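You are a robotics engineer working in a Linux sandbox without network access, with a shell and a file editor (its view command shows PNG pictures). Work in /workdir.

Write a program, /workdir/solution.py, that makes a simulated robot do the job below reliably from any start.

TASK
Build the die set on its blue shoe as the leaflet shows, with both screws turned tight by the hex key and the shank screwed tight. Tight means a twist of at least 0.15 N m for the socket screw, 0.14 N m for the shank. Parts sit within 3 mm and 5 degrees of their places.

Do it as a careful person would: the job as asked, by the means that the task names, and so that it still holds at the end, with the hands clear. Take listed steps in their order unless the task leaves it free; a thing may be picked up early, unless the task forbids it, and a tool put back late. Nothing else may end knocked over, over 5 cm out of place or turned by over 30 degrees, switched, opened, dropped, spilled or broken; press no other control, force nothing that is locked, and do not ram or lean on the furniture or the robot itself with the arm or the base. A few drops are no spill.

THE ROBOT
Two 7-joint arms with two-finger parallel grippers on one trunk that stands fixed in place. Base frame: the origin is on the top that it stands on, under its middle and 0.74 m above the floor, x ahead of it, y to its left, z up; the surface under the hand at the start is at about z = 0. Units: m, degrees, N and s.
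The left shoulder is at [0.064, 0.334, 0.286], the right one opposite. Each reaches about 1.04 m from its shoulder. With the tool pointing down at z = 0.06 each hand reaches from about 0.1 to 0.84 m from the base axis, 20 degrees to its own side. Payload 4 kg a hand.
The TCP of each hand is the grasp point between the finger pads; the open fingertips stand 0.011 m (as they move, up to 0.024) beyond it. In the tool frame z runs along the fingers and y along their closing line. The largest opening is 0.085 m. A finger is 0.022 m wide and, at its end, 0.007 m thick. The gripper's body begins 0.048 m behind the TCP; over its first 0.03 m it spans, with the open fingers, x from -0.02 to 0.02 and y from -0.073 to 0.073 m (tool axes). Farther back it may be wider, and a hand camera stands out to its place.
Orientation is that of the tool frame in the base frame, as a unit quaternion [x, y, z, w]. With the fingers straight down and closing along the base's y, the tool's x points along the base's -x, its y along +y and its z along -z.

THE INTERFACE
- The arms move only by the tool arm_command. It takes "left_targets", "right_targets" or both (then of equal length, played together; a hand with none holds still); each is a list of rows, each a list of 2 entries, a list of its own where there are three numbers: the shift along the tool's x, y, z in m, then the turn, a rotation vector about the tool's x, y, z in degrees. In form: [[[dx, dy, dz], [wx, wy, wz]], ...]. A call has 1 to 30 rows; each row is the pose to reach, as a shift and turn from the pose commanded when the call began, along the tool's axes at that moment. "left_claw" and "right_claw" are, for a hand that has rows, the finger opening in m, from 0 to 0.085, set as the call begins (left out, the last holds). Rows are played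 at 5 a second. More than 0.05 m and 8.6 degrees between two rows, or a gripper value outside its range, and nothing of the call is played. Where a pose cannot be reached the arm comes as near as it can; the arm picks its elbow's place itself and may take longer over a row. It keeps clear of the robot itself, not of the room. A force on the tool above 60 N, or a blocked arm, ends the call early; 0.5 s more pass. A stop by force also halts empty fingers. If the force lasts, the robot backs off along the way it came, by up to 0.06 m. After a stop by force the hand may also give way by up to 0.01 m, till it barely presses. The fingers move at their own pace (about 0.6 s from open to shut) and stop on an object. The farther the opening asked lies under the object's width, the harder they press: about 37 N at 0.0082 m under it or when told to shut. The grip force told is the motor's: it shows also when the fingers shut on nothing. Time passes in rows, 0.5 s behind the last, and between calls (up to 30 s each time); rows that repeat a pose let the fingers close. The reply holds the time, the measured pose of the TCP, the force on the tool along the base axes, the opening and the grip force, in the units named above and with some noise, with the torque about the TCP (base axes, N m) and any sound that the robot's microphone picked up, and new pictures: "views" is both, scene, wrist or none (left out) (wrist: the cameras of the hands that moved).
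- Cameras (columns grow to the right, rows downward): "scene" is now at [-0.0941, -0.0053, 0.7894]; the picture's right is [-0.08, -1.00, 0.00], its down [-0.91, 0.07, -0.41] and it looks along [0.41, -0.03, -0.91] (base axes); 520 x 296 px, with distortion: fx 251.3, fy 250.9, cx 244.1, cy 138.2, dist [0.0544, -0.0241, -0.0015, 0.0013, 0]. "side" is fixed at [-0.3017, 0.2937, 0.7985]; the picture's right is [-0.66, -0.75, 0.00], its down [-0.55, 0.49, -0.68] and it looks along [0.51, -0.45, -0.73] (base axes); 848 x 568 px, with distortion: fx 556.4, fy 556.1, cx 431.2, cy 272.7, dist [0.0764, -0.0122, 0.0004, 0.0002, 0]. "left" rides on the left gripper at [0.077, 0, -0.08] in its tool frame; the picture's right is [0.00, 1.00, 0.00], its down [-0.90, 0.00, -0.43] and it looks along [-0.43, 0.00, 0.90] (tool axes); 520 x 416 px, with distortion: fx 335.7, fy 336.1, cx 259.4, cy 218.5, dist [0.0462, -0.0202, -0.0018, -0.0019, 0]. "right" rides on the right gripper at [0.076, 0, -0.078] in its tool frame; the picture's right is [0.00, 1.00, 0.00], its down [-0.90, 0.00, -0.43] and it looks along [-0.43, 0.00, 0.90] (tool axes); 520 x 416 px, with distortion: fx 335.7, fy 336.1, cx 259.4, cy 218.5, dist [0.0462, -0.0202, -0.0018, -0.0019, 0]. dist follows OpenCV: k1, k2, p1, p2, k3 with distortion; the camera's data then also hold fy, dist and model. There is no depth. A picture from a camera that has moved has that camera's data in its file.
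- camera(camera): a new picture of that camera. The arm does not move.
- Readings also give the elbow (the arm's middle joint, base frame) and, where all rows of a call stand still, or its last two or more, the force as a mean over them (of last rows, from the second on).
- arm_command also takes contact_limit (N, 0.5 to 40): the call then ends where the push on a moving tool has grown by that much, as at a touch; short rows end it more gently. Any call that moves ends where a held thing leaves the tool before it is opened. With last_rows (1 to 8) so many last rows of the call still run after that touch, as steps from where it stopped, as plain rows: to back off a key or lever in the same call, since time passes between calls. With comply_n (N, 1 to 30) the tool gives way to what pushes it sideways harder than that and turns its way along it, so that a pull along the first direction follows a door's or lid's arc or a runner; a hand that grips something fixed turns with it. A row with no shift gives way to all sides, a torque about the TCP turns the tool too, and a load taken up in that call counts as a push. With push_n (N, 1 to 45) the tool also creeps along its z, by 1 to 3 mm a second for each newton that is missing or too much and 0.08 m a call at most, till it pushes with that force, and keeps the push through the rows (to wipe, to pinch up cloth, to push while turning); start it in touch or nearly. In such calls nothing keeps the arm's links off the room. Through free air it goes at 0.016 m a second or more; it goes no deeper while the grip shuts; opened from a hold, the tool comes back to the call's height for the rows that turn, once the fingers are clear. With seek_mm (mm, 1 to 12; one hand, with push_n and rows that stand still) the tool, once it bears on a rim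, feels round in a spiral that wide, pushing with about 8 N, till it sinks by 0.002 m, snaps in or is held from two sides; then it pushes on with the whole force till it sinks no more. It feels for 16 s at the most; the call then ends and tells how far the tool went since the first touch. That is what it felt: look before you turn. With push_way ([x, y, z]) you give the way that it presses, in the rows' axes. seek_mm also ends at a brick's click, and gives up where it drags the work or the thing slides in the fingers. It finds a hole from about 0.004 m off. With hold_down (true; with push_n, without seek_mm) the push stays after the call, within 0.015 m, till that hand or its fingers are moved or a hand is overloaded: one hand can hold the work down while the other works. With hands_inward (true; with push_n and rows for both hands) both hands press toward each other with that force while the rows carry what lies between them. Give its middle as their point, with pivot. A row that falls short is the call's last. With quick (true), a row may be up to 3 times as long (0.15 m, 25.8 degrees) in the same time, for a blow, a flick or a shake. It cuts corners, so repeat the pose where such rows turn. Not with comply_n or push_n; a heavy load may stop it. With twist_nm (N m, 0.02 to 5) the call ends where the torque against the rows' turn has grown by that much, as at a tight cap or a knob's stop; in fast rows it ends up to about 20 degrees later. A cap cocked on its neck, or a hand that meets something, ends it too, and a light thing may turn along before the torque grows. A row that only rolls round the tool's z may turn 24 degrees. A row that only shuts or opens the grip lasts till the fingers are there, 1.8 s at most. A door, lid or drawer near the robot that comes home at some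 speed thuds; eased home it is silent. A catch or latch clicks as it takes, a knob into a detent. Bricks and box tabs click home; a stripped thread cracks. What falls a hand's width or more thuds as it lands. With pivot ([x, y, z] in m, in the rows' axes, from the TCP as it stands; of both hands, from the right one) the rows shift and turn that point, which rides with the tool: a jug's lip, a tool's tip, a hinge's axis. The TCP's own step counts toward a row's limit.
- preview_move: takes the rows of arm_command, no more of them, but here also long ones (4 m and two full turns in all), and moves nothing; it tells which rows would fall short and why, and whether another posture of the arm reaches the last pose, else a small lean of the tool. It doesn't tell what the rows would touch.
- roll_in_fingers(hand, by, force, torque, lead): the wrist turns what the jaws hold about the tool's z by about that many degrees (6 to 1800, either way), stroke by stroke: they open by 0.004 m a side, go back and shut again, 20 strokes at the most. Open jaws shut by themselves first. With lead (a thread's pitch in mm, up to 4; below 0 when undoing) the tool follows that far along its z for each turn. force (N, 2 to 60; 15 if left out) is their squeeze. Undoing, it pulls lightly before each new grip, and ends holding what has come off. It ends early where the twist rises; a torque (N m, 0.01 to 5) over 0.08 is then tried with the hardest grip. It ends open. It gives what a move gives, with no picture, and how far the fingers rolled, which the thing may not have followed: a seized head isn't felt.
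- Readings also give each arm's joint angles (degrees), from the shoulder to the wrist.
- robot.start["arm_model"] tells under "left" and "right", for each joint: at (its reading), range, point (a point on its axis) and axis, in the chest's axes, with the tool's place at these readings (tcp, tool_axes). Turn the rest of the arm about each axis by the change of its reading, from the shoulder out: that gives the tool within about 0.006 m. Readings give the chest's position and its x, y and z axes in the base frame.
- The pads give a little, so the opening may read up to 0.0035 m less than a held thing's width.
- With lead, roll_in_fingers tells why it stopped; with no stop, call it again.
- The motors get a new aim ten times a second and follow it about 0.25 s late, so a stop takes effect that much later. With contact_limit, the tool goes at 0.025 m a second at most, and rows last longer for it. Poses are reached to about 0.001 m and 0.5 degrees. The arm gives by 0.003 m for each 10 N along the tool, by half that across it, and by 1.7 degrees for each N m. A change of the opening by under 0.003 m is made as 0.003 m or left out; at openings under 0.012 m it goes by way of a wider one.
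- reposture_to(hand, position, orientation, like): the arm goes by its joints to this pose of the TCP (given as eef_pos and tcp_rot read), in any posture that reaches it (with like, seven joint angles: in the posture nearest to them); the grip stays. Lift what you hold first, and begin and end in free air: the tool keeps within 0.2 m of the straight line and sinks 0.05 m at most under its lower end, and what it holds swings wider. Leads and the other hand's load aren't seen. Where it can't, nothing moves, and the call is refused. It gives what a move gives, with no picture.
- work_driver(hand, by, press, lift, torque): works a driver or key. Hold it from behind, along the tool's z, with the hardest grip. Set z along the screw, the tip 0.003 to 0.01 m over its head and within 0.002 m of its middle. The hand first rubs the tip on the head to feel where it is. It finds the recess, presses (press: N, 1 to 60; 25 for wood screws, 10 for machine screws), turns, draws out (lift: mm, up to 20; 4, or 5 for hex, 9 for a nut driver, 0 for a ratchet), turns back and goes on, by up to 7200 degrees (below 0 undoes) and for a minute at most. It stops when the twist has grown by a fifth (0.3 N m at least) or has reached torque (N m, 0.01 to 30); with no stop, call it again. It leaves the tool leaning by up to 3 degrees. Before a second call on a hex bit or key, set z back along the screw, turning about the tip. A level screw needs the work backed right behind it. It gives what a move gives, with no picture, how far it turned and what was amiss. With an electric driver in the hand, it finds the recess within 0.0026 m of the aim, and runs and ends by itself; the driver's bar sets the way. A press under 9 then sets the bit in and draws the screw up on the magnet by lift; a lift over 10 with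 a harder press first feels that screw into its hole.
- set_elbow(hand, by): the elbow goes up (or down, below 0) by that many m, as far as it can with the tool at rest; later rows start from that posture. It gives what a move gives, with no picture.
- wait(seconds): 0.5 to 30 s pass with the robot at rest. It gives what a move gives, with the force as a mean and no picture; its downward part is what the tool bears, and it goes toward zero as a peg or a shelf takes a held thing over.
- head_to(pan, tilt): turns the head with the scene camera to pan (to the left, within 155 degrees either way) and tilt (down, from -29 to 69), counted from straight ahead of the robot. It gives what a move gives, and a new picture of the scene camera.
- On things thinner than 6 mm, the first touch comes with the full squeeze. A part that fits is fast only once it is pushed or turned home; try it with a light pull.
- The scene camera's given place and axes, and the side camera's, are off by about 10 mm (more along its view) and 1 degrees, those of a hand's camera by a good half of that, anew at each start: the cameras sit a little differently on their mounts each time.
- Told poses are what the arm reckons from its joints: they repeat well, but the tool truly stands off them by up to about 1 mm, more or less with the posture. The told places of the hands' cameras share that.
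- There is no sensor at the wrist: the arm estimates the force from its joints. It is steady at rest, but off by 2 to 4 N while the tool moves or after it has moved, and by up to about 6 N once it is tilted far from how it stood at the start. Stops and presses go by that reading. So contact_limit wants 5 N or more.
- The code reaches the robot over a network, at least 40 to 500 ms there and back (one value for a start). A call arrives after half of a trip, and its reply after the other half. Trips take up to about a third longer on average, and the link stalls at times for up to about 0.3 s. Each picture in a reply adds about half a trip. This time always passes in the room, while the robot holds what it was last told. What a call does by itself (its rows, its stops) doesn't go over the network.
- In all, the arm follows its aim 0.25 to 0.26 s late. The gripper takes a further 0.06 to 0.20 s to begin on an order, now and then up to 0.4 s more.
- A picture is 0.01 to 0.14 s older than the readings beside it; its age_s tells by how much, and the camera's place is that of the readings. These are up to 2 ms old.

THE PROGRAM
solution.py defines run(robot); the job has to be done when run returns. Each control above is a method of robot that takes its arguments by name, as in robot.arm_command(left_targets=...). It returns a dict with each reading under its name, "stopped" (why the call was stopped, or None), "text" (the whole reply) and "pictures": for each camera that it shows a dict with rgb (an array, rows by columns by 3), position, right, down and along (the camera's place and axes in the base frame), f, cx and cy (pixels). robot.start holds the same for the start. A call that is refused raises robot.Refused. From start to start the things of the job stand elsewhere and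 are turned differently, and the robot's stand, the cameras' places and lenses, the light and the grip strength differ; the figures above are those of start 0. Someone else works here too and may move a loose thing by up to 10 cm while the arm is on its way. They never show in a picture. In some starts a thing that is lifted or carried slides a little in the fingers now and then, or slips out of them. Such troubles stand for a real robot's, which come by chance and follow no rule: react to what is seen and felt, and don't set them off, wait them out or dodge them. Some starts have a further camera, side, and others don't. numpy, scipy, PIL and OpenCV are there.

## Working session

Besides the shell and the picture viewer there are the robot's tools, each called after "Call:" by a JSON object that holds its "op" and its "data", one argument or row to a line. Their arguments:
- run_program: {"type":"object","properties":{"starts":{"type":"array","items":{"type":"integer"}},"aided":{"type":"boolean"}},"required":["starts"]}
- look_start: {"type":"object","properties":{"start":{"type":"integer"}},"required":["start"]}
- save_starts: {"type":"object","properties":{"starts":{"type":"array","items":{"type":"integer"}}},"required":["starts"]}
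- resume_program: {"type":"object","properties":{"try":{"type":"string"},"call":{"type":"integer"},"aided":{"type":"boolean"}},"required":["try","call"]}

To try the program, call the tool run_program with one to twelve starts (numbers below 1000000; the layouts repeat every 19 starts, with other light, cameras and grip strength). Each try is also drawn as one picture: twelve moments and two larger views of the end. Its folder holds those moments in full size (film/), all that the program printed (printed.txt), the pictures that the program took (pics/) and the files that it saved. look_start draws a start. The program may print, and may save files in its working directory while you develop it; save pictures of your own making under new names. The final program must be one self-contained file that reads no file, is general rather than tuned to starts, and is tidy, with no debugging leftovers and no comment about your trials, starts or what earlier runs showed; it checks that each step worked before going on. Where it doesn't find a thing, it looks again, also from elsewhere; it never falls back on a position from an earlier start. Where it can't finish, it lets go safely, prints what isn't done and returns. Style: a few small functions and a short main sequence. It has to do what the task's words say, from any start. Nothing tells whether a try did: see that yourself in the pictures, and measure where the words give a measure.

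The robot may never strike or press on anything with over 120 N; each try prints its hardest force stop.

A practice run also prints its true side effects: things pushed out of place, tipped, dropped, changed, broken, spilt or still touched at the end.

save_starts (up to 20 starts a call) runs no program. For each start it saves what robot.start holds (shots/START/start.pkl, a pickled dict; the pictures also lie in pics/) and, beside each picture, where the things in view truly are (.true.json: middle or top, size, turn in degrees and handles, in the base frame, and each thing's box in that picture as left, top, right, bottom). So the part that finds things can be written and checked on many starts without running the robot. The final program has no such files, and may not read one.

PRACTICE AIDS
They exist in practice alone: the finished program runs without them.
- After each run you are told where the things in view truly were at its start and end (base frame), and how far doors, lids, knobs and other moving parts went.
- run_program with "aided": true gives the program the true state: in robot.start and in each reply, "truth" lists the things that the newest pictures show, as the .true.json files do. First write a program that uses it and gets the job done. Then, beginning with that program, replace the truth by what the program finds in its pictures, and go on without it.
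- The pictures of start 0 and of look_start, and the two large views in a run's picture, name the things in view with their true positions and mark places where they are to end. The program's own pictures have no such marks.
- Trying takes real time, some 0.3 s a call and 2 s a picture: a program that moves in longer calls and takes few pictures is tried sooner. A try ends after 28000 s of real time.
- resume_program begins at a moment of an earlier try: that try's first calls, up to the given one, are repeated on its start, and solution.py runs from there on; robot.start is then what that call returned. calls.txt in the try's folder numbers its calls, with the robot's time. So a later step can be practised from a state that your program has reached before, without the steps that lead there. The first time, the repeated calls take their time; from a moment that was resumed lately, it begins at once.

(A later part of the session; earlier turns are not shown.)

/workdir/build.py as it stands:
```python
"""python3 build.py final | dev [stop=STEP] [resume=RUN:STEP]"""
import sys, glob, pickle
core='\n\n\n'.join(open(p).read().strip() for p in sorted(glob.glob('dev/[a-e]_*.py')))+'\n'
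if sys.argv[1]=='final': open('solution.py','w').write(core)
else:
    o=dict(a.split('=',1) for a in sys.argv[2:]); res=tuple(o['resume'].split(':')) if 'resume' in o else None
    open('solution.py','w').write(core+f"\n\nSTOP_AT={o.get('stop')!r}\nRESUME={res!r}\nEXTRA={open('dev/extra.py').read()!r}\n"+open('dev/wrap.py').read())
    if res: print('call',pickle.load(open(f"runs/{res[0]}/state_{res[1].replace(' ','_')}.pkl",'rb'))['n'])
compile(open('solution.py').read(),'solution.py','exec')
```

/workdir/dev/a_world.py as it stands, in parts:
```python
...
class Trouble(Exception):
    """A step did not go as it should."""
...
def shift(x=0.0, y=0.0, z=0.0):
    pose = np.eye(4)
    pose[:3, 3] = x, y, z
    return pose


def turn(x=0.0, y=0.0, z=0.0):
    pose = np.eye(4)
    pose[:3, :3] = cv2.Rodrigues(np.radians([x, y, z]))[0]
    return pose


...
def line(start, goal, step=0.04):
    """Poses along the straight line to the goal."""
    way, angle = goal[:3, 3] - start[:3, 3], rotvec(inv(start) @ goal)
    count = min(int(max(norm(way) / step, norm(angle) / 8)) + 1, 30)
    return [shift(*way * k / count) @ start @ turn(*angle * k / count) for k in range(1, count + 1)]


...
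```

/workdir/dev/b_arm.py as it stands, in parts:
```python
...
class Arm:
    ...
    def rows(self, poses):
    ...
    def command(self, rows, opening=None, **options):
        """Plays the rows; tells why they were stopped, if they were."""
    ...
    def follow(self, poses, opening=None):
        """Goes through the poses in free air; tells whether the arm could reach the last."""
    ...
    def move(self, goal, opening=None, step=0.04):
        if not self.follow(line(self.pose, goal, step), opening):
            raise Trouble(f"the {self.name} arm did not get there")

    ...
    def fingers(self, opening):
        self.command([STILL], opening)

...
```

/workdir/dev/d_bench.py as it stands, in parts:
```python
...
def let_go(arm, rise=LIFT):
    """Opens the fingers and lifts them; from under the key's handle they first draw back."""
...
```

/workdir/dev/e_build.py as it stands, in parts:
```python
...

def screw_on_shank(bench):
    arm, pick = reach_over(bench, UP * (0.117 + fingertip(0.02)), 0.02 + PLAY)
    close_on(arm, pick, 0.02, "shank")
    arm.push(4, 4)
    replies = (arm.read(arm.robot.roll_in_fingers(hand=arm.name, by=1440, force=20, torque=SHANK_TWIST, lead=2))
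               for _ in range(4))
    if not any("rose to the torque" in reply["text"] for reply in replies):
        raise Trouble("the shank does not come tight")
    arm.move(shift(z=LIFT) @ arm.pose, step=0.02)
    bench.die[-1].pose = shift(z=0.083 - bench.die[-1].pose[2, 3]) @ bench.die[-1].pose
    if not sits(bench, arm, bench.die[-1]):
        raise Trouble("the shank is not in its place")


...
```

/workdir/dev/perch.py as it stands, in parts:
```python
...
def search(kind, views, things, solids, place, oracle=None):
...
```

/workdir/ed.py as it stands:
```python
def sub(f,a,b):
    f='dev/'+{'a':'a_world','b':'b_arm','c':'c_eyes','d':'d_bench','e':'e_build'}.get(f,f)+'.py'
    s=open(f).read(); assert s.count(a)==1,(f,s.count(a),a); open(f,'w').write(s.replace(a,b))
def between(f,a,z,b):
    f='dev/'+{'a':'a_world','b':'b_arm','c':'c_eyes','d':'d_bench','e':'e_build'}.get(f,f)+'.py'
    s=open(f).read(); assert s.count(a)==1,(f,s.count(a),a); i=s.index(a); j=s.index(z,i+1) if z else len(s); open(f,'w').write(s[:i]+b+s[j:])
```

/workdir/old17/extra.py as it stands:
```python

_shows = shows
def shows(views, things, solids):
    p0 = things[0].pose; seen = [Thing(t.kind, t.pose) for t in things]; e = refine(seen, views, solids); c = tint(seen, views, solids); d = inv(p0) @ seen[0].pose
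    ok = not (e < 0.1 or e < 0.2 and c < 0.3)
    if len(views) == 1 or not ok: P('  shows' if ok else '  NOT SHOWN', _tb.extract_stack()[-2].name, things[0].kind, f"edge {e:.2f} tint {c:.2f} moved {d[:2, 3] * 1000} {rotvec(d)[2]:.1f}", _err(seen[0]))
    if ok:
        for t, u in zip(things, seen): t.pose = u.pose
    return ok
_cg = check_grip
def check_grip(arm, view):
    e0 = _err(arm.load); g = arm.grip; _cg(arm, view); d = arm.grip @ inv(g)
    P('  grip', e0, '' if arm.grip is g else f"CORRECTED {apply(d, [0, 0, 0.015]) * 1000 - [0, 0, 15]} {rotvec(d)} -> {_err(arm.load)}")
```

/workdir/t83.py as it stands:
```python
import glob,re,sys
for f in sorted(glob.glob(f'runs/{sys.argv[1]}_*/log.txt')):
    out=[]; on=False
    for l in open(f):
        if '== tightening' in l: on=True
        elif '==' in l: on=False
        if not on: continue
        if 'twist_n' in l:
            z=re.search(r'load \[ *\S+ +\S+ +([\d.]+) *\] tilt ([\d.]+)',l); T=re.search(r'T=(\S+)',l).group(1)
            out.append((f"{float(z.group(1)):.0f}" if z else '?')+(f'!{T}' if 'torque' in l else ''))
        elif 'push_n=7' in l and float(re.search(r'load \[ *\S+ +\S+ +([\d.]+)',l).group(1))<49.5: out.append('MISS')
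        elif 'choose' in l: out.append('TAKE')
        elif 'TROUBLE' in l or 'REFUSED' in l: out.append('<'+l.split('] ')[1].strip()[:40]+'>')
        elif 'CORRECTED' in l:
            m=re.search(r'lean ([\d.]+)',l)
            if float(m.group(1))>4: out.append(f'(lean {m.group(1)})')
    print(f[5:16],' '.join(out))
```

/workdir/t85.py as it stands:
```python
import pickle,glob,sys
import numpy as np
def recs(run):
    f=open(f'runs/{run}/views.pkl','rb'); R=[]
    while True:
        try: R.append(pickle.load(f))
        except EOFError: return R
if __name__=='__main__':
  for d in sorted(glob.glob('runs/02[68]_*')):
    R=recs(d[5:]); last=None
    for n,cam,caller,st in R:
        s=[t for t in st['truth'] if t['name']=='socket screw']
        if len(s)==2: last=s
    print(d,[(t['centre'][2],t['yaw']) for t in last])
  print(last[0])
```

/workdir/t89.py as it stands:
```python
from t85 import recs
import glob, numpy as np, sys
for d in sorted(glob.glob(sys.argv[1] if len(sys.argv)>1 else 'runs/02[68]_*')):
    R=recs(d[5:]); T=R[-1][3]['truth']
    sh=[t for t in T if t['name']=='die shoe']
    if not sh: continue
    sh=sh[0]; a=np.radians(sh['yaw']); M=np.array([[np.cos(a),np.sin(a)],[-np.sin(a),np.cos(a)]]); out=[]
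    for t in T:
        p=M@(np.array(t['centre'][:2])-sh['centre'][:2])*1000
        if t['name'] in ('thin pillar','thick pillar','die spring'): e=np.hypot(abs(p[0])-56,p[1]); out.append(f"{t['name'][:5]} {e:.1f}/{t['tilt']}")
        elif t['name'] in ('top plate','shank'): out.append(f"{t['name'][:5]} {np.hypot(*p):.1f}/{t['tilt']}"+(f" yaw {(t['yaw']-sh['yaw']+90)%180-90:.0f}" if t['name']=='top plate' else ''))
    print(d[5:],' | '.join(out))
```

```bash
cd /workdir; cat > t90.py <<'E'
from t85 import recs
import glob, numpy as np, sys, re
from scipy.spatial.transform import Rotation
for d in sorted(glob.glob(sys.argv[1] if len(sys.argv)>1 else 'runs/02[2468]_*')):
    try: L=[l for l in open(d+'/log.txt') if 'roll_in_' in l]
    except FileNotFoundError: continue
    if not L: continue
    n0=int(L[0][1:].split()[0]); side=int(L[0].split()[3]=='r')
    R=recs(d[5:]); a=b=None
    for n,cam,caller,st in R:
        T={t['name']:t for t in st['truth']}
        if all(k in T for k in ('shank','die shoe','top plate')):
            p=st['arms'][side]['pose']
            v=(T['shank']['yaw'],(T['top plate']['yaw']-T['die shoe']['yaw']+90)%180-90,T['top plate']['yaw'],round(np.degrees(np.arctan2(p[1,0],p[0,0])),1))
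            if n<n0: a=v
            elif b is None: b=v
    if b: print(d[5:],'plate',a[1],'->',b[1],' turn rel. plate',((a[0]-a[2]-b[0]+b[2])+180)%360-180,' hand',a[3],b[3],round((a[3]-b[3]+180)%360-180),[re.search(r'rolled: (\S+)',l).group(1) for l in L],[re.search(r'strokes: (\d+)',l).group(1) for l in L])
E
python3 t90.py
```

```text
022_start34 plate -1.0 -> -3.0  turn rel. plate 0.0  hand -60.2 -85.4 25 ['920.0', '181.0'] ['6', '4']
022_start44 plate 0.0 -> 1.0  turn rel. plate 0.0  hand -59.8 169.3 131 ['930.0', '143.0'] ['6', '3']
022_start46 plate 0.0 -> 0.0  turn rel. plate 1.0  hand -30.0 -153.8 124 ['960.0', '119.0'] ['6', '4']
022_start49 plate -1.0 -> 0.0  turn rel. plate 0.0  hand -30.0 -158.4 128 ['960.0', '119.0'] ['6', '3']
022_start54 plate 0.0 -> 0.0  turn rel. plate 1.0  hand -60.0 172.4 128 ['930.0', '143.0'] ['6', '3']
022_start56 plate 0.0 -> -1.0  turn rel. plate 43.0  hand -59.8 -123.9 64 ['940.0', '199.0'] ['6', '4']
022_start60 plate 0.0 -> -2.0  turn rel. plate 0.0  hand 60.3 -88.5 149 ['960.0', '137.0'] ['6', '3']
022_start61 plate 0.0 -> -1.0  turn rel. plate 1.0  hand -60.1 164.3 136 ['930.0', '142.0'] ['6', '4']
022_start62 plate 0.0 -> 0.0  turn rel. plate 19.0  hand -59.8 -99.7 40 ['930.0', '181.0'] ['6', '4']
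024_start15 plate 0.0 -> 2.0  turn rel. plate 1.0  hand -60.0 -91.5 32 ['920.0', '181.0'] ['6', '4']
024_start17 plate 0.0 -> 0.0  turn rel. plate 0.0  hand -60.1 165.7 134 ['940.0', '143.0'] ['6', '3']
026_start55 plate 0.0 -> 0.0  turn rel. plate 1.0  hand -59.7 158.0 142 ['940.0', '143.0'] ['6', '3']
026_start63 plate 0.0 -> 0.0  turn rel. plate -1.0  hand -59.7 170.8 130 ['930.0', '149.0'] ['6', '3']
026_start64 plate 0.0 -> 1.0  turn rel. plate 0.0  hand 30.1 -105.0 135 ['940.0', '143.0'] ['6', '3']
026_start65 plate 0.0 -> 2.0  turn rel. plate 44.0  hand -30.3 148.5 -179 ['970.0', '142.0'] ['6', '3']
026_start66 plate 0.0 -> 1.0  turn rel. plate -1.0  hand 60.0 -73.2 133 ['960.0', '119.0'] ['6', '3']
026_start67 plate -1.0 -> -2.0  turn rel. plate 38.0  hand 60.0 -7.7 68 ['940.0', '202.0'] ['6', '5']
026_start68 plate 0.0 -> -2.0  turn rel. plate 0.0  hand -29.7 169.4 161 ['970.0', '140.0'] ['6', '3']
026_start69 plate 0.0 -> 1.0  turn rel. plate 37.0  hand 30.4 -27.7 58 ['940.0', '181.0'] ['6', '4']
026_start70 plate 0.0 -> -2.0  turn rel. plate 38.0  hand -59.9 -120.7 61 ['930.0', '192.0'] ['6', '4']
026_start73 plate 0.0 -> -2.0  turn rel. plate 0.0  hand -60.1 166.6 133 ['930.0', '143.0'] ['6', '3']
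026_start76 plate 0.0 -> 1.0  turn rel. plate 1.0  hand -60.2 166.6 133 ['920.0', '150.0'] ['6', '3']
028_start134 plate 0.0 -> -1.0  turn rel. plate -1.0  hand -60.0 42.3 -102 ['538.0', '316.0', '222.0'] ['9', '9', '11']
028_start71 plate 0.0 -> 1.0  turn rel. plate 0.0  hand -59.7 154.6 146 ['930.0', '144.0'] ['6', '3']
028_start72 plate 0.0 -> -2.0  turn rel. plate 44.0  hand -60.1 -73.5 13 ['920.0', '219.0'] ['6', '4']
028_start74 plate 0.0 -> 0.0  turn rel. plate 42.0  hand -60.0 -123.7 64 ['940.0', '193.0'] ['6', '4']
028_start75 plate 0.0 -> -2.0  turn rel. plate 43.0  hand -59.8 -124.0 64 ['950.0', '177.0'] ['6', '4']
028_start78 plate 0.0 -> -2.0  turn rel. plate 0.0  hand -59.9 161.0 139 ['930.0', '143.0'] ['6', '3']
028_start79 plate 0.0 -> 1.0  turn rel. plate 19.0  hand -59.9 -91.8 32 ['930.0', '177.0'] ['6', '4']
028_start80 plate 0.0 -> 0.0  turn rel. plate 0.0  hand -59.9 169.6 130 ['930.0', '149.0'] ['6', '3']
028_start81 plate 0.0 -> 1.0  turn rel. plate 29.0  hand -59.7 -109.8 50 ['930.0', '193.0'] ['6', '4']
028_start82 plate 0.0 -> 0.0  turn rel. plate -1.0  hand -60.0 170.6 129 ['930.0', '143.0'] ['6', '3']
028_start83 plate 0.0 -> -1.0  turn rel. plate 17.0  hand -59.9 -98.9 39 ['920.0', '187.0'] ['6', '4']
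```

```bash
cd /workdir; python3 - <<'E'
from ed import *
sub('e','''def screw_on_shank(bench):
    arm, pick''','''def twist_home(arm):
    """Twists with the hardest grip till the fingers slide, then eases the top plate back to the middle of its play."""
    arm.follow(line(arm.pose, arm.pose @ turn(z=-24)))
    arm.fingers(0)
    arm.command(arm.rows([arm.pose @ turn(z=angle) for angle in (*range(3, 25, 3), 24, 24, 21, 21)]))
    let_go(arm)


def screw_on_shank(bench):
    arm, pick''')
sub('e','''        raise Trouble("the shank does not come tight")
    arm.move(shift(z=LIFT) @ arm.pose, step=0.02)
''','''        raise Trouble("the shank does not come tight")
    twist_home(arm)
''')
E
python3 build.py dev; grep -n 'TROUBLE\|stopped\|stock\|==' runs/028_start96/log.txt | cut -c1-260 | tail -40; python3 - <<'E'
from t85 import recs
last=None
for n,cam,caller,st in recs('028_start96'):
    T={t['name']:t for t in st['truth']}
    v=tuple((k,tuple(T[k]['centre']),T[k]['yaw']) for k in ('leaflet','shank') if k in T)
    if len(v)==2 and v!=last: print(n,cam,caller,v,[a['pose'][:3,3].round(3).tolist() for a in st['arms']],[a['elbow'].round(2).tolist() for a in st['arms']]); last=v
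E
```

```text
13:[148 215s] stock: missing [] 14 views 23s shoe [230.2  53.3]; hex key [  98.5 -198.4]; spring [484.3 229.6]; spring [161.7 257.8]; stripper plate [287.1 374.1]; top plate [359.6 215.8]; thick pillar [ 67.4 -66.4]; thin pillar [ 96.2 -37.7]; shank [ 210.6 -1
18:[160 245s]   arm_comm l  z=69.2 F=[1.6 0.9 0.2] w=1.6 load [-195.8   76.6   45.5] tilt 0.2 stopped in row 5 (left hand): the held thing left the tool; the commanded pose is now the measured one
19:[160 245s] TROUBLE the die block slipped out of the fingers
23:[222 324s] stock: missing [] 14 views 21s shoe [230.   53.1]; hex key [  98.3 -198.3]; spring [484.3 229.6]; spring [161.7 257.7]; stripper plate [287.1 373.8]; top plate [359.6 215.8]; thick pillar [ 68.  -66.7]; thin pillar [ 96.2 -37.7]; shank [ 210.3 -1
30:[238 362s]   arm_comm l contact=8 z=49.7 F=[ 0.1  0.7 -0.9] w=48.0 load [ 0.2  0.4 20.1] tilt 0.1 stopped in row 8 (left hand): the force on the tool changed by as much as was asked; the commanded pose now lies on the row's line, as far along as the tool go
32:[241 364s] == bush
41:[260 387s] == pressing the bush
44:[266 394s]   arm_comm l contact=10 z=71.3 F=[1.  0.  0.7] w=0.0  stopped in row 7 (left hand): the force on the tool changed by as much as was asked; the commanded pose now lies on the row's line, as far along as the tool got
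47:[269 400s] == stripper plate
54:[288 435s]   arm_comm l contact=8 z=61.7 F=[ 0.5  0.5 -0.3] w=48.0 load [ 0.4  0.1 36.3] tilt 0.2 stopped in row 4 (left hand): the force on the tool changed by as much as was asked; the commanded pose now lies on the row's line, as far along as the tool go
56:[291 437s] == first screw
65:[311 475s] TROUBLE the screw is not where it was
68:[369 546s] stock: missing [] 15 views 17s shoe [230.   53.6]; hex key [  98.3 -198.1]; spring [484.8 229.8]; spring [161.2 257.8]; top plate [359.8 216. ]; thick pillar [ 67.8 -66.4]; thin pillar [ 96.4 -37.7]; shank [ 210.6 -168.3] L; screw [ -32.6 -124.5]
76:[390 586s] == second screw
82:[410 656s]   arm_comm l  z=160.4 F=[-1.   1.4  1.6] w=0.0 load [339.1 -95.9 138.8] tilt 85.3 stopped in row 5 (left hand): the held thing left the tool; the commanded pose is now the measured one
83:[410 656s] TROUBLE the screw slipped out of the fingers
86:[469 746s] stock: missing ['screw'] 14 views 22s shoe [229.9  53.5]; hex key [  98.  -198.2]; spring [484.2 229.6]; spring [161.6 257.9]; top plate [359.6 215.8]; thick pillar [ 67.7 -66.4]; thin pillar [ 96.1 -37.7]; shank [ 210.3 -168.7] L; punch [326.   
88:[524 833s] stock: missing [] 27 views 25s shoe [229.9  53.5]; hex key [  98.3 -198.4]; spring [484.2 229.6]; spring [161.7 258. ]; top plate [359.  215.2]; thick pillar [ 67.9 -66.4]; thin pillar [ 96.1 -38. ]; shank [ 210.5 -168.7] L; punch [325.7  31.5]; 
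95:[527 872s] TROUBLE the screw cannot be reached
96:[575 945s]   NOT SHOWN take_stock screw edge [0. 0.] moved [ 0. -0.] 0.0 err [ 2.1 -0.3  0.6] tilt 86
98:[582 968s] stock: missing ['screw'] 14 views 25s shoe [230.2  53.5]; hex key [  98.3 -198.4]; spring [484.4 229.8]; spring [161.8 257.8]; top plate [359.8 216. ]; thick pillar [ 67.9 -66. ]; thin pillar [ 96.7 -37.7]; shank [ 210.5 -168.7] L; punch [326.   
100:[633 1048s] stock: missing [] 27 views 27s shoe [230.2  53.5]; hex key [  98.3 -198.4]; spring [484.4 229.8]; spring [161.8 257.8]; top plate [359.5 215.4]; thick pillar [ 67.9 -66.2]; thin pillar [ 96.5 -37.9]; shank [ 210.5 -168.7] L; punch [326.   31.9]
107:[633 1048s] TROUBLE the screw cannot be reached
108:[682 1122s]   NOT SHOWN take_stock screw edge [0. 0.] moved [0. 0.] -0.0 err [ 1.6 -0.5  0.6] tilt 86
110:[689 1145s] stock: missing ['screw'] 14 views 25s shoe [230.2  53.5]; hex key [  98.3 -198.3]; spring [484.2 229.6]; spring [161.9 257.7]; top plate [359.7 216. ]; thick pillar [ 67.9 -66.2]; thin pillar [ 96.6 -37.5]; shank [ 210.5 -168.6] L; punch [326. 
112:[745 1230s] stock: missing [] 27 views 29s shoe [229.9  53.5]; hex key [  98.1 -198.4]; spring [484.2 229.6]; spring [161.9 257.7]; top plate [359.2 215.4]; thick pillar [ 67.7 -66.3]; thin pillar [ 96.1 -38. ]; shank [ 210.5 -168.6] L; punch [326.   31.9]
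119:[745 1230s] TROUBLE the screw cannot be reached
120:[794 1304s]   NOT SHOWN take_stock screw edge [0. 0.] moved [-0.  0.] 0.0 err [0.3 0.6 0.6] tilt 86
122:[801 1327s] stock: missing ['screw'] 14 views 25s shoe [229.9  53.5]; hex key [  98.2 -198.2]; spring [484.2 229.8]; spring [161.7 257.6]; top plate [359.7 216. ]; thick pillar [ 67.7 -66.3]; thin pillar [ 96.1 -37.8]; shank [ 211.4 -179.8] L; punch [326. 
124:[855 1408s] stock: missing [] 27 views 23s shoe [229.9  53.5]; hex key [  98.4 -198.4]; spring [484.2 229.8]; spring [161.8 257.7]; top plate [359.2 215.4]; thick pillar [ 67.7 -66.1]; thin pillar [ 96.4 -38. ]; shank [ 211.4 -179.9] L; punch [326.   31.7]
131:[855 1408s] TROUBLE the screw cannot be reached
132:[904 1482s]   NOT SHOWN take_stock screw edge [0. 0.] moved [ 0. -0.] 0.0 err [ 1.7 -0.2  0.6] tilt 86
134:[911 1504s] stock: missing ['screw'] 14 views 22s shoe [229.9  53.5]; hex key [  98.  -198.3]; spring [484.7 229.8]; spring [161.3 257.9]; top plate [359.7 216.2]; thick pillar [ 67.5 -66.7]; thin pillar [ 96.2 -37.9]; shank [ 211.4 -180.3] L; punch [326. 
136:[961 1579s] stock: missing [] 27 views 24s shoe [229.9  53.5]; hex key [  98.2 -198.3]; spring [484.4 229.8]; spring [161.5 257.9]; top plate [359.5 215.7]; thick pillar [ 67.5 -66.3]; thin pillar [ 96.1 -38.3]; shank [ 211.  -180.2] L; punch [326.   31.9]
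143:[961 1579s] TROUBLE the screw cannot be reached
144:[1009 1652s]   NOT SHOWN take_stock screw edge [0. 0.] moved [0. 0.] 0.0 err [ 1.  -0.2  0.6] tilt 86
146:[1016 1673s] stock: missing ['screw'] 14 views 18s shoe [229.9  53.2]; hex key [  98.3 -198.4]; spring [484.2 229.4]; spring [161.8 257.2]; top plate [359.5 215.4]; thick pillar [ 68.3 -66.3]; thin pillar [ 96.5 -37.9]; shank [ 211.6 -180. ] L; punch [326.
148:[1067 1743s] stock: missing [] 27 views 18s shoe [229.7  53. ]; hex key [  98.3 -198.5]; spring [484.2 229.4]; spring [161.8 257.6]; top plate [358.9 215.2]; thick pillar [ 67.7 -66.6]; thin pillar [ 96.3 -38.4]; shank [ 211.3 -180.3] L; punch [326.   31.5
155:[1067 1743s] TROUBLE the screw cannot be reached
156:[1067 1743s] TROUBLE the screw cannot be reached
7 scene find_leaflet (('leaflet', (0.411, -0.228, 0.133), -139.0), ('shank', (0.21, -0.169, 0.016), -1.0)) [[0.189, 0.687, 0.321], [0.417, -0.2, 0.32]] [[0.15, 0.38, 0.69], [0.13, -0.32, 0.7]]
503 right sweep (('leaflet', (0.412, -0.225, 0.133), -139.0), ('shank', (0.21, -0.169, 0.016), -1.0)) [[0.19, 0.687, 0.321], [0.376, -0.275, 0.274]] [[0.18, 0.38, 0.69], [0.09, -0.33, 0.71]]
587 right sweep (('leaflet', (0.413, -0.222, 0.133), -139.0), ('shank', (0.21, -0.169, 0.016), -1.0)) [[0.189, 0.687, 0.321], [0.376, -0.275, 0.274]] [[0.16, 0.38, 0.69], [0.09, -0.33, 0.71]]
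697 right sweep (('leaflet', (0.417, -0.208, 0.133), -140.0), ('shank', (0.211, -0.18, 0.016), -63.0)) [[0.189, 0.687, 0.322], [0.376, -0.274, 0.272]] [[0.14, 0.38, 0.7], [0.09, -0.33, 0.7]]
808 right sweep (('leaflet', (0.416, -0.207, 0.133), -141.0), ('shank', (0.211, -0.18, 0.016), -63.0)) [[0.189, 0.687, 0.321], [0.375, -0.274, 0.27]] [[0.12, 0.39, 0.7], [0.09, -0.33, 0.7]]
```

Call:
{"op": "run_program", "data": {
  "starts": [84,85,86,87,88,89,90,91],
  "aided": true
}}

```text
start 84: the program ran to its end; ended at 2570 s after 1629 calls; force stops 0; side effects: none; picture: runs/037_start84/film.png
truly, at the start (base frame, m): thin pillar middle [0.295, -0.059, 0.056], turned -90.0 degrees; thick pillar middle [0.295, -0.099, 0.056], turned -90.0 degrees; die block middle [0.243, 0.231, 0.008], turned 74.0 degrees; die bush middle [0.248, 0.363, 0.008], turned -46.0 degrees; stripper plate middle [0.527, 0.308, 0.006], turned 60.0 degrees; die spring middle [0.481, 0.116, 0.025], turned 48.0 degrees; die spring middle [0.187, 0.299, 0.025], turned 5.0 degrees; top plate middle [0.357, 0.306, 0.01], turned 103.0 degrees; punch middle [0.429, 0.033, 0.028], turned 91.0 degrees; socket screw middle [0.202, -0.058, 0.005], turned 155.0 degrees; socket screw middle [0.206, -0.224, 0.005], turned 163.0 degrees; shank middle [0.45, -0.013, 0.016], turned -171.0 degrees; tool oil spray can middle [0.691, 0.548, 0.1], turned -93.0 degrees; hex key middle [0.41, -0.171, 0.063], turned -90.0 degrees; wood block middle [0.686, 0.66, 0.02], turned -89.0 degrees; die shoe middle [0.325, 0.1, 0.021], turned -90.0 degrees
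truly, at the end (base frame, m): thin pillar middle [0.33, 0.157, 0.053], turned -73.0 degrees; thick pillar middle [0.32, 0.046, 0.053], turned -73.0 degrees; die block middle [0.325, 0.101, 0.028], turned 86.0 degrees; die bush middle [0.325, 0.101, 0.028], turned -67.0 degrees; stripper plate middle [0.325, 0.101, 0.042], turned -94.0 degrees; die spring middle [0.32, 0.045, 0.045], turned 0.0 degrees; die spring middle [0.329, 0.158, 0.045], turned -16.0 degrees; top plate middle [0.325, 0.102, 0.08], turned -96.0 degrees; punch middle [0.325, 0.102, 0.072], turned 84.0 degrees; socket screw middle [0.338, 0.079, 0.033], turned 11.0 degrees; socket screw middle [0.312, 0.123, 0.033], turned -134.0 degrees; shank middle [0.325, 0.102, 0.109], turned 149.0 degrees

start 85: the program ran to its end; ended at 1638 s after 987 calls; force stops 0; side effects: none; picture: runs/037_start85/film.png
truly, at the start (base frame, m): thin pillar middle [0.245, -0.209, 0.056], turned -90.0 degrees; thick pillar middle [0.245, -0.249, 0.056], turned -90.0 degrees; die block middle [0.226, 0.253, 0.008], turned 129.0 degrees; die bush middle [0.306, -0.178, 0.008], turned -106.0 degrees; stripper plate middle [0.399, 0.069, 0.006], turned 10.0 degrees; die spring middle [0.464, -0.194, 0.025], turned 24.0 degrees; die spring middle [0.282, 0.138, 0.025], turned 46.0 degrees; top plate middle [0.407, 0.287, 0.01], turned 54.0 degrees; punch middle [0.4, -0.14, 0.028], turned 35.0 degrees; socket screw middle [0.276, -0.351, 0.005], turned -21.0 degrees; socket screw middle [0.178, -0.181, 0.005], turned -158.0 degrees; shank middle [0.463, -0.059, 0.016], turned 51.0 degrees; leaflet middle [0.609, 0.006, 0.133], turned -91.0 degrees; paste tin middle [0.641, -0.522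, 0.023], turned -93.0 degrees; hex key middle [0.36, -0.321, 0.063], turned -90.0 degrees; carton middle [0.641, -0.415, 0.025], turned -89.0 degrees
truly, at the end (base frame, m): thin pillar middle [0.284, 0.007, 0.053], turned -79.0 degrees; thick pillar middle [0.265, -0.104, 0.053], turned -78.0 degrees; die block middle [0.274, -0.049, 0.028], turned -99.0 degrees; die bush middle [0.274, -0.049, 0.028], turned -96.0 degrees; stripper plate middle [0.275, -0.049, 0.042], turned 81.0 degrees; die spring middle [0.265, -0.104, 0.045], turned 55.0 degrees; die spring middle [0.283, 0.008, 0.045], turned 18.0 degrees; top plate middle [0.275, -0.048, 0.08], turned -100.0 degrees; punch middle [0.274, -0.049, 0.072], turned 26.0 degrees; socket screw middle [0.264, -0.026, 0.033], turned 55.0 degrees; socket screw middle [0.285, -0.072, 0.033], turned 84.0 degrees; shank middle [0.275, -0.048, 0.109], turned 39.0 degrees

start 86: the program ran to its end; ended at 2382 s after 1328 calls; force stops 0; side effects: none; picture: runs/037_start86/film.png
truly, at the start (base frame, m): thin pillar middle [0.295, -0.109, 0.056], turned -90.0 degrees; thick pillar middle [0.295, -0.149, 0.056], turned -90.0 degrees; die block middle [0.464, 0.124, 0.008], turned -145.0 degrees; die bush middle [0.393, 0.263, 0.008], turned 157.0 degrees; stripper plate middle [0.316, 0.191, 0.006], turned -176.0 degrees; die spring middle [0.446, 0.219, 0.025], turned 174.0 degrees; die spring middle [0.438, 0.324, 0.025], turned -168.0 degrees; top plate middle [0.382, 0.441, 0.01], turned -105.0 degrees; punch middle [0.163, -0.119, 0.028], turned -120.0 degrees; socket screw middle [0.347, -0.213, 0.005], turned -51.0 degrees; socket screw middle [0.228, -0.177, 0.005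], turned 53.0 degrees; shank middle [0.488, -0.125, 0.016], turned -16.0 degrees; hex key middle [0.41, -0.221, 0.063], turned -90.0 degrees; die shoe middle [0.325, 0.05, 0.021], turned -90.0 degrees; leaflet middle [0.636, 0.14, 0.133], turned -92.0 degrees; carton middle [0.691, -0.315, 0.025], turned -89.0 degrees
truly, at the end (base frame, m): thin pillar middle [0.331, 0.105, 0.053], turned -78.0 degrees; thick pillar middle [0.315, -0.006, 0.053], turned -61.0 degrees; die block middle [0.323, 0.05, 0.028], turned -98.0 degrees; die bush middle [0.323, 0.05, 0.028], turned 86.0 degrees; stripper plate middle [0.323, 0.05, 0.042], turned -98.0 degrees; die spring middle [0.332, 0.105, 0.045], turned 124.0 degrees; die spring middle [0.315, -0.006, 0.045], turned 123.0 degrees; top plate middle [0.324, 0.05, 0.08], turned -98.0 degrees; punch middle [0.324, 0.05, 0.072], turned -89.0 degrees; socket screw middle [0.312, 0.072, 0.033], turned -156.0 degrees; socket screw middle [0.334, 0.027, 0.033], turned 41.0 degrees; shank middle [0.324, 0.05, 0.109], turned 81.0 degrees

start 87: the program ran to its end; ended at 1387 s after 749 calls; force stops 0; side effects: none; picture: runs/037_start87/film.png
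truly, at the start (base frame, m): thin pillar middle [0.295, -0.059, 0.056], turned -90.0 degrees; thick pillar middle [0.295, -0.099, 0.056], turned -90.0 degrees; die block middle [0.221, 0.124, 0.008], turned 29.0 degrees; die bush middle [0.251, 0.003, 0.008], turned -64.0 degrees; stripper plate middle [0.319, 0.32, 0.006], turned -71.0 degrees; die spring middle [0.136, 0.403, 0.025], turned 127.0 degrees; die spring middle [0.305, 0.234, 0.025], turned -23.0 degrees; top plate middle [0.447, 0.356, 0.01], turned -55.0 degrees; punch middle [0.393, 0.199, 0.028], turned 55.0 degrees; socket screw middle [0.185, -0.218, 0.005], turned -2.0 degrees; socket screw middle [0.214, -0.114, 0.005], turned 86.0 degrees; shank middle [0.472, 0.001, 0.016], turned 111.0 degrees; hex key middle [0.41, -0.171, 0.063], turned -90.0 degrees; carton middle [0.691, -0.265, 0.025], turned -89.0 degrees; paste tin middle [0.691, -0.372, 0.023], turned -93.0 degrees; leaflet middle [0.649, 0.027, 0.133], turned -97.0 degrees
truly, at the end (base frame, m): thin pillar middle [0.337, 0.155, 0.053], turned -63.0 degrees; thick pillar middle [0.313, 0.046, 0.053], turned -83.0 degrees; die block middle [0.326, 0.1, 0.028], turned 78.0 degrees; die bush middle [0.326, 0.1, 0.028], turned -75.0 degrees; stripper plate middle [0.326, 0.1, 0.042], turned -102.0 degrees; die spring middle [0.337, 0.157, 0.045], turned 75.0 degrees; die spring middle [0.313, 0.046, 0.045], turned -34.0 degrees; top plate middle [0.325, 0.1, 0.08], turned -103.0 degrees; punch middle [0.325, 0.1, 0.072], turned 26.0 degrees; socket screw middle [0.335, 0.077, 0.033], turned -9.0 degrees; socket screw middle [0.317, 0.124, 0.033], turned -166.0 degrees; shank middle [0.325, 0.1, 0.109], turned 48.0 degrees

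start 88: the program ran to its end; ended at 1857 s after 972 calls; force stops 0; side effects: none; picture: runs/037_start88/film.png
truly, at the start (base frame, m): thin pillar middle [0.295, -0.259, 0.056], turned -90.0 degrees; thick pillar middle [0.295, -0.299, 0.056], turned -90.0 degrees; die block middle [0.181, -0.082, 0.008], turned -152.0 degrees; die bush middle [0.218, 0.228, 0.008], turned -39.0 degrees; stripper plate middle [0.303, 0.267, 0.006], turned 148.0 degrees; die spring middle [0.396, 0.02, 0.025], turned 12.0 degrees; die spring middle [0.418, -0.071, 0.025], turned -106.0 degrees; top plate middle [0.269, 0.121, 0.01], turned 6.0 degrees; punch middle [0.435, 0.103, 0.028], turned -140.0 degrees; socket screw middle [0.319, -0.204, 0.005], turned -129.0 degrees; socket screw middle [0.233, -0.228, 0.005], turned 97.0 degrees; shank middle [0.437, -0.141, 0.016], turned -48.0 degrees; hex key middle [0.41, -0.371, 0.063], turned -90.0 degrees; carton middle [0.691, -0.465, 0.025], turned -89.0 degrees; paste tin middle [0.691, -0.572, 0.023], turned -93.0 degrees; leaflet middle [0.654, -0.121, 0.133], turned -92.0 degrees
truly, at the end (base frame, m): thin pillar middle [0.327, -0.044, 0.053], turned -88.0 degrees; thick pillar middle [0.323, -0.156, 0.053], turned -72.0 degrees; die block middle [0.325, -0.1, 0.028], turned 88.0 degrees; die bush middle [0.326, -0.099, 0.028], turned -81.0 degrees; stripper plate middle [0.325, -0.1, 0.042], turned 87.0 degrees; die spring middle [0.328, -0.043, 0.045], turned 28.0 degrees; die spring middle [0.322, -0.156, 0.045], turned -69.0 degrees; top plate middle [0.325, -0.099, 0.08], turned -93.0 degrees; punch middle [0.325, -0.099, 0.072], turned -145.0 degrees; socket screw middle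 [0.312, -0.078, 0.033], turned 13.0 degrees; socket screw middle [0.338, -0.121, 0.033], turned 126.0 degrees; shank middle [0.325, -0.099, 0.109], turned 88.0 degrees; hex key middle [0.41, -0.37, 0.063], turned -90.0 degrees

start 89: the program ran to its end; ended at 1719 s after 980 calls; force stops 0; side effects: none; picture: runs/037_start89/film.png
truly, at the start (base frame, m): thin pillar middle [0.295, -0.109, 0.056], turned -90.0 degrees; thick pillar middle [0.295, -0.149, 0.056], turned -90.0 degrees; die block middle [0.287, 0.275, 0.008], turned -70.0 degrees; die bush middle [0.444, 0.094, 0.008], turned -110.0 degrees; stripper plate middle [0.428, 0.172, 0.006], turned -113.0 degrees; die spring middle [0.108, 0.192, 0.025], turned -129.0 degrees; die spring middle [0.438, 0.386, 0.025], turned -80.0 degrees; top plate middle [0.524, 0.401, 0.01], turned -93.0 degrees; punch middle [0.506, -0.081, 0.028], turned -137.0 degrees; socket screw middle [0.354, -0.101, 0.005], turned -37.0 degrees; socket screw middle [0.19, -0.117, 0.005], turned 165.0 degrees; shank middle [0.469, -0.017, 0.016], turned -103.0 degrees; hex key middle [0.41, -0.221, 0.063], turned -90.0 degrees; die shoe middle [0.325, 0.05, 0.021], turned -90.0 degrees; leaflet middle [0.646, 0.036, 0.133], turned -91.0 degrees
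truly, at the end (base frame, m): thin pillar middle [0.345, 0.103, 0.053], turned -69.0 degrees; thick pillar middle [0.305, -0.001, 0.053], turned -89.0 degrees; die block middle [0.324, 0.051, 0.028], turned -111.0 degrees; die bush middle [0.325, 0.051, 0.028], turned -129.0 degrees; stripper plate middle [0.325, 0.051, 0.042], turned 69.0 degrees; die spring middle [0.344, 0.104, 0.045], turned -128.0 degrees; die spring middle [0.304, -0.001, 0.045], turned 175.0 degrees; top plate middle [0.325, 0.051, 0.08], turned -111.0 degrees; punch middle [0.325, 0.051, 0.072], turned -139.0 degrees; socket screw middle [0.319, 0.075, 0.033], turned 145.0 degrees; socket screw middle [0.33, 0.026, 0.033], turned -176.0 degrees; shank middle [0.325, 0.051, 0.109], turned 41.0 degrees

start 90: the program ran to its end; ended at 2389 s after 1204 calls; force stops 0; side effects: none; picture: runs/037_start90/film.png
truly, at the start (base frame, m): thin pillar middle [0.245, -0.209, 0.056], turned -90.0 degrees; thick pillar middle [0.245, -0.249, 0.056], turned -90.0 degrees; die block middle [0.143, -0.147, 0.008], turned 53.0 degrees; die bush middle [0.18, -0.079, 0.008], turned -118.0 degrees; stripper plate middle [0.39, 0.22, 0.006], turned -19.0 degrees; die spring middle [0.317, 0.064, 0.025], turned 165.0 degrees; die spring middle [0.387, 0.044, 0.025], turned -42.0 degrees; top plate middle [0.203, 0.094, 0.01], turned 176.0 degrees; punch middle [0.369, -0.052, 0.028], turned -79.0 degrees; socket screw middle [0.167, -0.408, 0.005], turned 172.0 degrees; socket screw middle [0.305, -0.214, 0.005], turned 11.0 degrees; shank middle [0.393, -0.152, 0.016], turned -165.0 degrees; leaflet middle [0.595, -0.063, 0.133], turned -91.0 degrees; hex key middle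 [0.36, -0.321, 0.063], turned -90.0 degrees; paste tin middle [0.641, -0.522, 0.023], turned -93.0 degrees; carton middle [0.641, -0.415, 0.025], turned -89.0 degrees
truly, at the end (base frame, m): thin pillar middle [0.291, 0.005, 0.053], turned -66.0 degrees; thick pillar middle [0.257, -0.102, 0.053], turned -87.0 degrees; die block middle [0.273, -0.049, 0.028], turned 73.0 degrees; die bush middle [0.273, -0.049, 0.028], turned -138.0 degrees; stripper plate middle [0.273, -0.049, 0.042], turned -107.0 degrees; die spring middle [0.256, -0.102, 0.045], turned 148.0 degrees; die spring middle [0.29, 0.006, 0.045], turned -79.0 degrees; top plate middle [0.274, -0.048, 0.08], turned -108.0 degrees; punch middle [0.274, -0.048, 0.072], turned -80.0 degrees; socket screw middle [0.28, -0.073, 0.033], turned -9.0 degrees; socket screw middle [0.266, -0.024, 0.033], turned -53.0 degrees; shank middle [0.274, -0.048, 0.109], turned -50.0 degrees

start 91: the program ran to its end; ended at 1840 s after 1070 calls; force stops 0; side effects: none; picture: runs/037_start91/film.png
truly, at the start (base frame, m): thin pillar middle [0.295, -0.259, 0.056], turned -90.0 degrees; thick pillar middle [0.295, -0.299, 0.056], turned -90.0 degrees; die block middle [0.195, 0.013, 0.008], turned 139.0 degrees; die bush middle [0.278, 0.246, 0.008], turned 167.0 degrees; stripper plate middle [0.122, 0.202, 0.006], turned -106.0 degrees; die spring middle [0.377, 0.019, 0.025], turned 163.0 degrees; die spring middle [0.301, 0.153, 0.025], turned -171.0 degrees; top plate middle [0.406, 0.24, 0.01], turned 95.0 degrees; punch middle [0.406, -0.207, 0.028], turned -58.0 degrees; socket screw middle [0.176, -0.242, 0.005], turned 103.0 degrees; socket screw middle [0.16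, -0.324, 0.005], turned -92.0 degrees; shank middle [0.432, -0.102, 0.016], turned -134.0 degrees; hex key middle [0.41, -0.371, 0.063], turned -90.0 degrees; leaflet middle [0.653, -0.02, 0.133], turned -87.0 degrees; die shoe middle [0.325, -0.1, 0.021], turned -90.0 degrees; carton middle [0.691, -0.465, 0.025], turned -89.0 degrees
truly, at the end (base frame, m): thin pillar middle [0.351, -0.045, 0.053], turned -97.0 degrees; thick pillar middle [0.299, -0.144, 0.053], turned -76.0 degrees; die block middle [0.325, -0.095, 0.028], turned 63.0 degrees; die bush middle [0.325, -0.095, 0.028], turned 100.0 degrees; stripper plate middle [0.325, -0.095, 0.042], turned -116.0 degrees; die spring middle [0.299, -0.144, 0.045], turned 144.0 degrees; die spring middle [0.35, -0.044, 0.045], turned -177.0 degrees; top plate middle [0.325, -0.095, 0.08], turned -118.0 degrees; punch middle [0.325, -0.095, 0.072], turned -28.0 degrees; socket screw middle [0.328, -0.12, 0.033], turned -98.0 degrees; socket screw middle [0.322, -0.07, 0.033], turned 47.0 degrees; shank middle [0.325, -0.095, 0.109], turned -178.0 degrees; hex key middle [0.41, -0.371, 0.063], turned -90.0 degrees
```

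```bash
cd /workdir; python3 t83.py 037; python3 t87.py 'runs/037_*'; python3 t89.py 'runs/037_*'; python3 t90.py 'runs/037_*'; grep TROUBLE runs/037_*/log.txt | cut -c1-150; cat runs/037_*/printed.txt
```

```text
037_start84 TAKE 62 61 (lean 5.8) (lean 6.8) (lean 7.2) 60 <TROUBLE the hex key slipped out of the f> TAKE TAKE TAKE <TROUBLE the hex key does not go into its> TAKE TAKE <TROUBLE the hex key is not where it was> TAKE TAKE <TROUBLE the hex key slipped out of the f> TAKE TAKE <TROUBLE the hex key is not where it was> TAKE TAKE TAKE TAKE 60!0.15 (lean 4.4) (lean 4.4) 59 (lean 4.3) (lean 12.8) (lean 12.6) (lean 13.7) (lean 14.5) TAKE 54 53 52 51 52 51!0.14 51!0.16 (lean 4.7) (lean 4.3) 51!0.11 58 58 56 (lean 5.5) (lean 7.2) (lean 7.6) 55 59 55 54 54 (lean 4.3) (lean 4.3) 53 (lean 6.1) (lean 7.3) (lean 8.3) (lean 9.3) 52 51!0.12 51!0.12 52!0.07
037_start85 TAKE 62 (lean 6.1) (lean 9.3) (lean 9.6) 62 60 57 58 55 (lean 7.8) (lean 9.2) (lean 9.8) 54 54 53 52 (lean 4.2) (lean 4.2) 52!-0.08 53!-0.05 53!-0.20 58 57 57 56 (lean 6.0) (lean 6.1) 55 54 54 53 52 52!-0.14 52!0.09 52!-0.18
037_start86 TAKE (lean 7.6) (lean 8.0) 62 <TROUBLE the hex key slipped out of the f> TAKE TAKE (lean 4.2) (lean 7.5) (lean 7.5) 61 (lean 9.3) (lean 9.6) (lean 9.4) TAKE (lean 5.8) (lean 10.5) (lean 10.5) 57 56 55 54 53 (lean 7.0) (lean 7.0) 53 (lean 4.6) (lean 4.8) 51 MISS (lean 7.1) (lean 7.3) 52!0.00 51!0.04 51!0.02 52!0.05 58 57 56 (lean 4.6) 56 55 54 (lean 4.4) 54 (lean 5.0) (lean 5.5) (lean 5.7) TAKE 52 52 51!0.07 51!0.16 52!-0.01
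037_start87 TAKE 62 61 60 60 55 58 59 53 52 52 51!-0.18 51!-0.20 52!-0.17 58 57 (lean 4.4) 56 56 55 54 53 53 52 52!-0.11 52!-0.15 51!-0.08
037_start88 TAKE 58 57 57 56 (lean 7.8) (lean 7.5) 60 (lean 11.7) (lean 11.7) 56!0.12 58 58 57 56 52!-0.02 52!-0.03 (lean 4.1) 52!0.04 59 57 (lean 6.6) (lean 7.0) (lean 10.5) (lean 10.9) 57 55 55 54 53 52 52!0.03 52!-0.14 52!-0.16
037_start89 TAKE 58 57 56 55 55 54 53 52 52 52!0.10 (lean 6.7) (lean 6.6) 52!0.05 (lean 5.7) (lean 5.7) (lean 7.1) (lean 7.4) TAKE 52!0.08 (lean 4.1) 52!-0.05 53!-0.11 62 57 (lean 9.2) (lean 9.2) 56 60 59 54 53 53 52 (lean 4.4) 52 (lean 6.6) (lean 10.2) (lean 10.6) 52!-0.14 52!0.00 51!-0.02 51!-0.05
037_start90 TAKE 58 57 56 55 54 53 52 52 51 51!-0.04 51!0.09 (lean 6.6) (lean 6.6) 52!0.11 (lean 4.1) (lean 5.9) (lean 5.9) 51!-0.04 52!0.11 (lean 4.1) 52!0.05 58 57 56 55 54 (lean 5.7) (lean 5.7) 54 53 52 51 (lean 7.5) (lean 8.4) (lean 8.6) 51!-0.05 52!0.12 51!0.00 51!0.03
037_start91 TAKE 58 58 57 56 54 54 54 53 52 (lean 7.5) (lean 8.7) (lean 9.6) (lean 12.9) (lean 13.1) 52!-0.01 52!-0.09 52!-0.13 56 53!-0.04 52!0.09 51!-0.13 58 58 57 (lean 7.4) (lean 7.4) 56 (lean 4.8) (lean 4.8) 55 54 53 (lean 4.8) (lean 8.3) (lean 8.5) 53 52 51!-0.11 51!-0.06 52!0.01
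037_start84 r18 dw+0.0 z60.1 716>837 | r21 dw+0.0 z51.4 2154>2180 | r8 dw+0.0 z51.2 2180>2187 | r8 dw+0.0 z51. 2187>2192 | r30 dw+0.0 z51. 1933>2171 | r18 dw+0.0 z51.2 2171>2180 | r5 dw+0.0 z51.8 2180>2191
037_start85 r11 dw+0.0 z51.5 2114>2186 | r5 dw+0.5 z52.6 2186>2194 | r6 dw+0.5 z52.6 2194>2200 | r9 dw+0.5 z51.5 2140>2194 | r3 dw+0.5 z51.6 2194>2197 | r3 dw+0.5 z51.5 2197>2202
037_start86 r8 dw+0.0 z51.9 2131>2175 | r10 dw+0.4 z51.1 2175>2186 | r3 dw+0.4 z50.9 2186>2192 | r4 dw+0.4 z51.6 2192>2197 | r19 dw+0.4 z51. 2048>2184 | r20 dw+0.4 z51.2 2184>2192 | r7 dw+0.4 z51.5 2192>2200
037_start87 r17 dw+0.0 z51.2 2056>2177 | r4 dw+0.4 z51.2 2177>2187 | r5 dw+0.4 z51.6 2187>2197 | r23 dw+0.4 z52.1 2078>2190 | r10 dw+0.4 z52.1 2190>2201 | r3 dw+0.4 z51.2 2201>2206
037_start88 r8 dw+0.0 z55.7 1007>1061 | r26 dw+0.0 z52.2 2017>2169 | r6 dw+0.0 z52.1 2169>2179 | r6 dw+0.0 z51.8 2179>2181 | r24 dw+0.0 z51.6 1924>2105 | r12 dw+0.0 z51.6 2105>2183 | r7 dw+0.0 z51.8 2183>2196
037_start89 r4 dw+0.0 z51.9 2164>2177 | r5 dw+0.0 z52.2 2177>2186 | r6 dw+0.2 z52.2 2186>2191 | r7 dw+0.0 z51.5 2191>2199 | r7 dw+0.2 z53. 2199>2205 | r4 dw+0.4 z51.7 2178>2192 | r5 dw+0.2 z52.3 2192>2199 | r6 dw+0.2 z51.3 2199>2205 | r6 dw+0.2 z51.4 2205>2213
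037_start90 r6 dw+0.5 z50.6 2154>2181 | r7 dw+0.5 z51. 2181>2186 | r8 dw+0.0 z51.5 2186>2191 | r8 dw+0.0 z51.2 2191>2195 | r9 dw+0.5 z52.2 2195>2202 | r9 dw+0.5 z51.7 2202>2206 | r13 dw+0.0 z51.2 2160>2186 | r8 dw+0.5 z51.9 2186>2199 | r9 dw+0.5 z51. 2199>2205 | r9 dw+0.0 z51.1 2205>2210
037_start91 r19 dw+0.0 z51.8 2026>2165 | r7 dw+0.5 z52.2 2165>2184 | r9 dw+0.5 z51.5 2184>2196 | r10 dw+0.5 z52.6 2196>2203 | r10 dw+0.5 z52.2 2203>2208 | r3 dw+0.5 z51.4 2208>2215 | r22 dw+0.0 z51. 2039>2201 | r9 dw+0.0 z51. 2201>2207 | r10 dw+0.0 z51.6 2215>2223
037_start84 thin  1.1/2 | thick 1.4/2 | die s 1.1/0 | die s 1.1/0 | top p 1.0/0 yaw -2 | shank 1.0/0
037_start85 thin  1.4/1 | thick 0.4/1 | die s 0.4/0 | die s 1.7/0 | top p 1.4/0 yaw -1 | shank 1.4/0
037_start86 thin  0.5/1 | thick 0.6/1 | die s 1.3/0 | die s 0.6/0 | top p 1.0/0 yaw 0 | shank 1.0/0
037_start87 thin  0.7/0 | thick 1.6/1 | die s 2.3/0 | die s 1.6/0 | top p 1.0/0 yaw -1 | shank 1.0/0
037_start88 thin  0.1/1 | thick 0.1/0 | die s 1.5/0 | die s 1.0/0 | top p 1.0/0 yaw -1 | shank 1.0/0
037_start89 thin  1.0/1 | thick 1.1/0 | die s 0.7/0 | die s 0.3/0 | top p 1.0/0 yaw 0 | shank 1.0/0
037_start90 thin  1.7/1 | thick 0.6/0 | die s 0.8/0 | die s 0.8/0 | top p 1.0/0 yaw -1 | shank 1.0/0
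037_start91 thin  1.5/1 | thick 2.0/1 | die s 2.0/0 | die s 0.8/0 | top p 0.0/0 yaw -2 | shank 0.0/0
037_start84 plate 1.0 -> -2.0  turn rel. plate 40.0  hand -29.9 162.1 168 ['960.0', '143.0'] ['6', '4']
037_start85 plate 0.0 -> -1.0  turn rel. plate 1.0  hand -60.0 170.5 130 ['930.0', '143.0'] ['6', '3']
037_start86 plate 0.0 -> 0.0  turn rel. plate 0.0  hand -60.3 154.8 145 ['930.0', '164.0'] ['6', '3']
037_start87 plate 0.0 -> -1.0  turn rel. plate -1.0  hand -30.3 -163.4 133 ['970.0', '112.0'] ['6', '4']
037_start88 plate 0.0 -> -1.0  turn rel. plate -2.0  hand -59.7 131.3 169 ['920.0', '159.0'] ['6', '3']
037_start89 plate 1.0 -> 0.0  turn rel. plate 26.0  hand -59.7 -96.7 37 ['930.0', '181.0'] ['6', '4']
037_start90 plate 0.0 -> -1.0  turn rel. plate 44.0  hand -60.0 -95.5 36 ['930.0', '187.0'] ['6', '4']
037_start91 plate 0.0 -> -2.0  turn rel. plate -1.0  hand 29.5 -105.8 135 ['940.0', '143.0'] ['6', '3']
runs/037_start84/log.txt:[276 417s] TROUBLE the hex key slipped out of the fingers
runs/037_start84/log.txt:[419 615s] TROUBLE the hex key does not go into its stand
runs/037_start84/log.txt:[539 765s] TROUBLE the hex key is not where it was
runs/037_start84/log.txt:[628 897s] TROUBLE the hex key slipped out of the fingers
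runs/037_start84/log.txt:[768 1072s] TROUBLE the hex key is not where it was
runs/037_start84/log.txt:[1492 2293s] TROUBLE the shank slipped out of the fingers
runs/037_start85/log.txt:[103 147s] TROUBLE the die block slipped out of the fingers
runs/037_start85/log.txt:[797 1295s] TROUBLE the top plate slipped out of the fingers
runs/037_start86/log.txt:[121 204s] TROUBLE the bush slipped out of the fingers
runs/037_start86/log.txt:[293 482s] TROUBLE the screw is not where it was
runs/037_start86/log.txt:[437 718s] TROUBLE the hex key slipped out of the fingers
runs/037_start86/log.txt:[1163 2032s] TROUBLE the punch slipped out of the fingers
runs/037_start88/log.txt:[96 162s] TROUBLE the die block is not where it was
runs/037_start88/log.txt:[860 1597s] TROUBLE the shank slipped out of the fingers
runs/037_start89/log.txt:[144 207s] TROUBLE the stripper plate is not where it was
runs/037_start90/log.txt:[122 218s] TROUBLE the fingers missed the bush
runs/037_start90/log.txt:[294 520s] TROUBLE the screw slipped out of the fingers
runs/037_start90/log.txt:[986 1927s] TROUBLE the shank slipped out of the fingers
runs/037_start90/log.txt:[1074 2073s] TROUBLE the shank slipped out of the fingers
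runs/037_start91/log.txt:[147 206s] TROUBLE the stripper plate slipped out of the fingers
runs/037_start91/log.txt:[876 1474s] TROUBLE the top plate slipped out of the fingers
```

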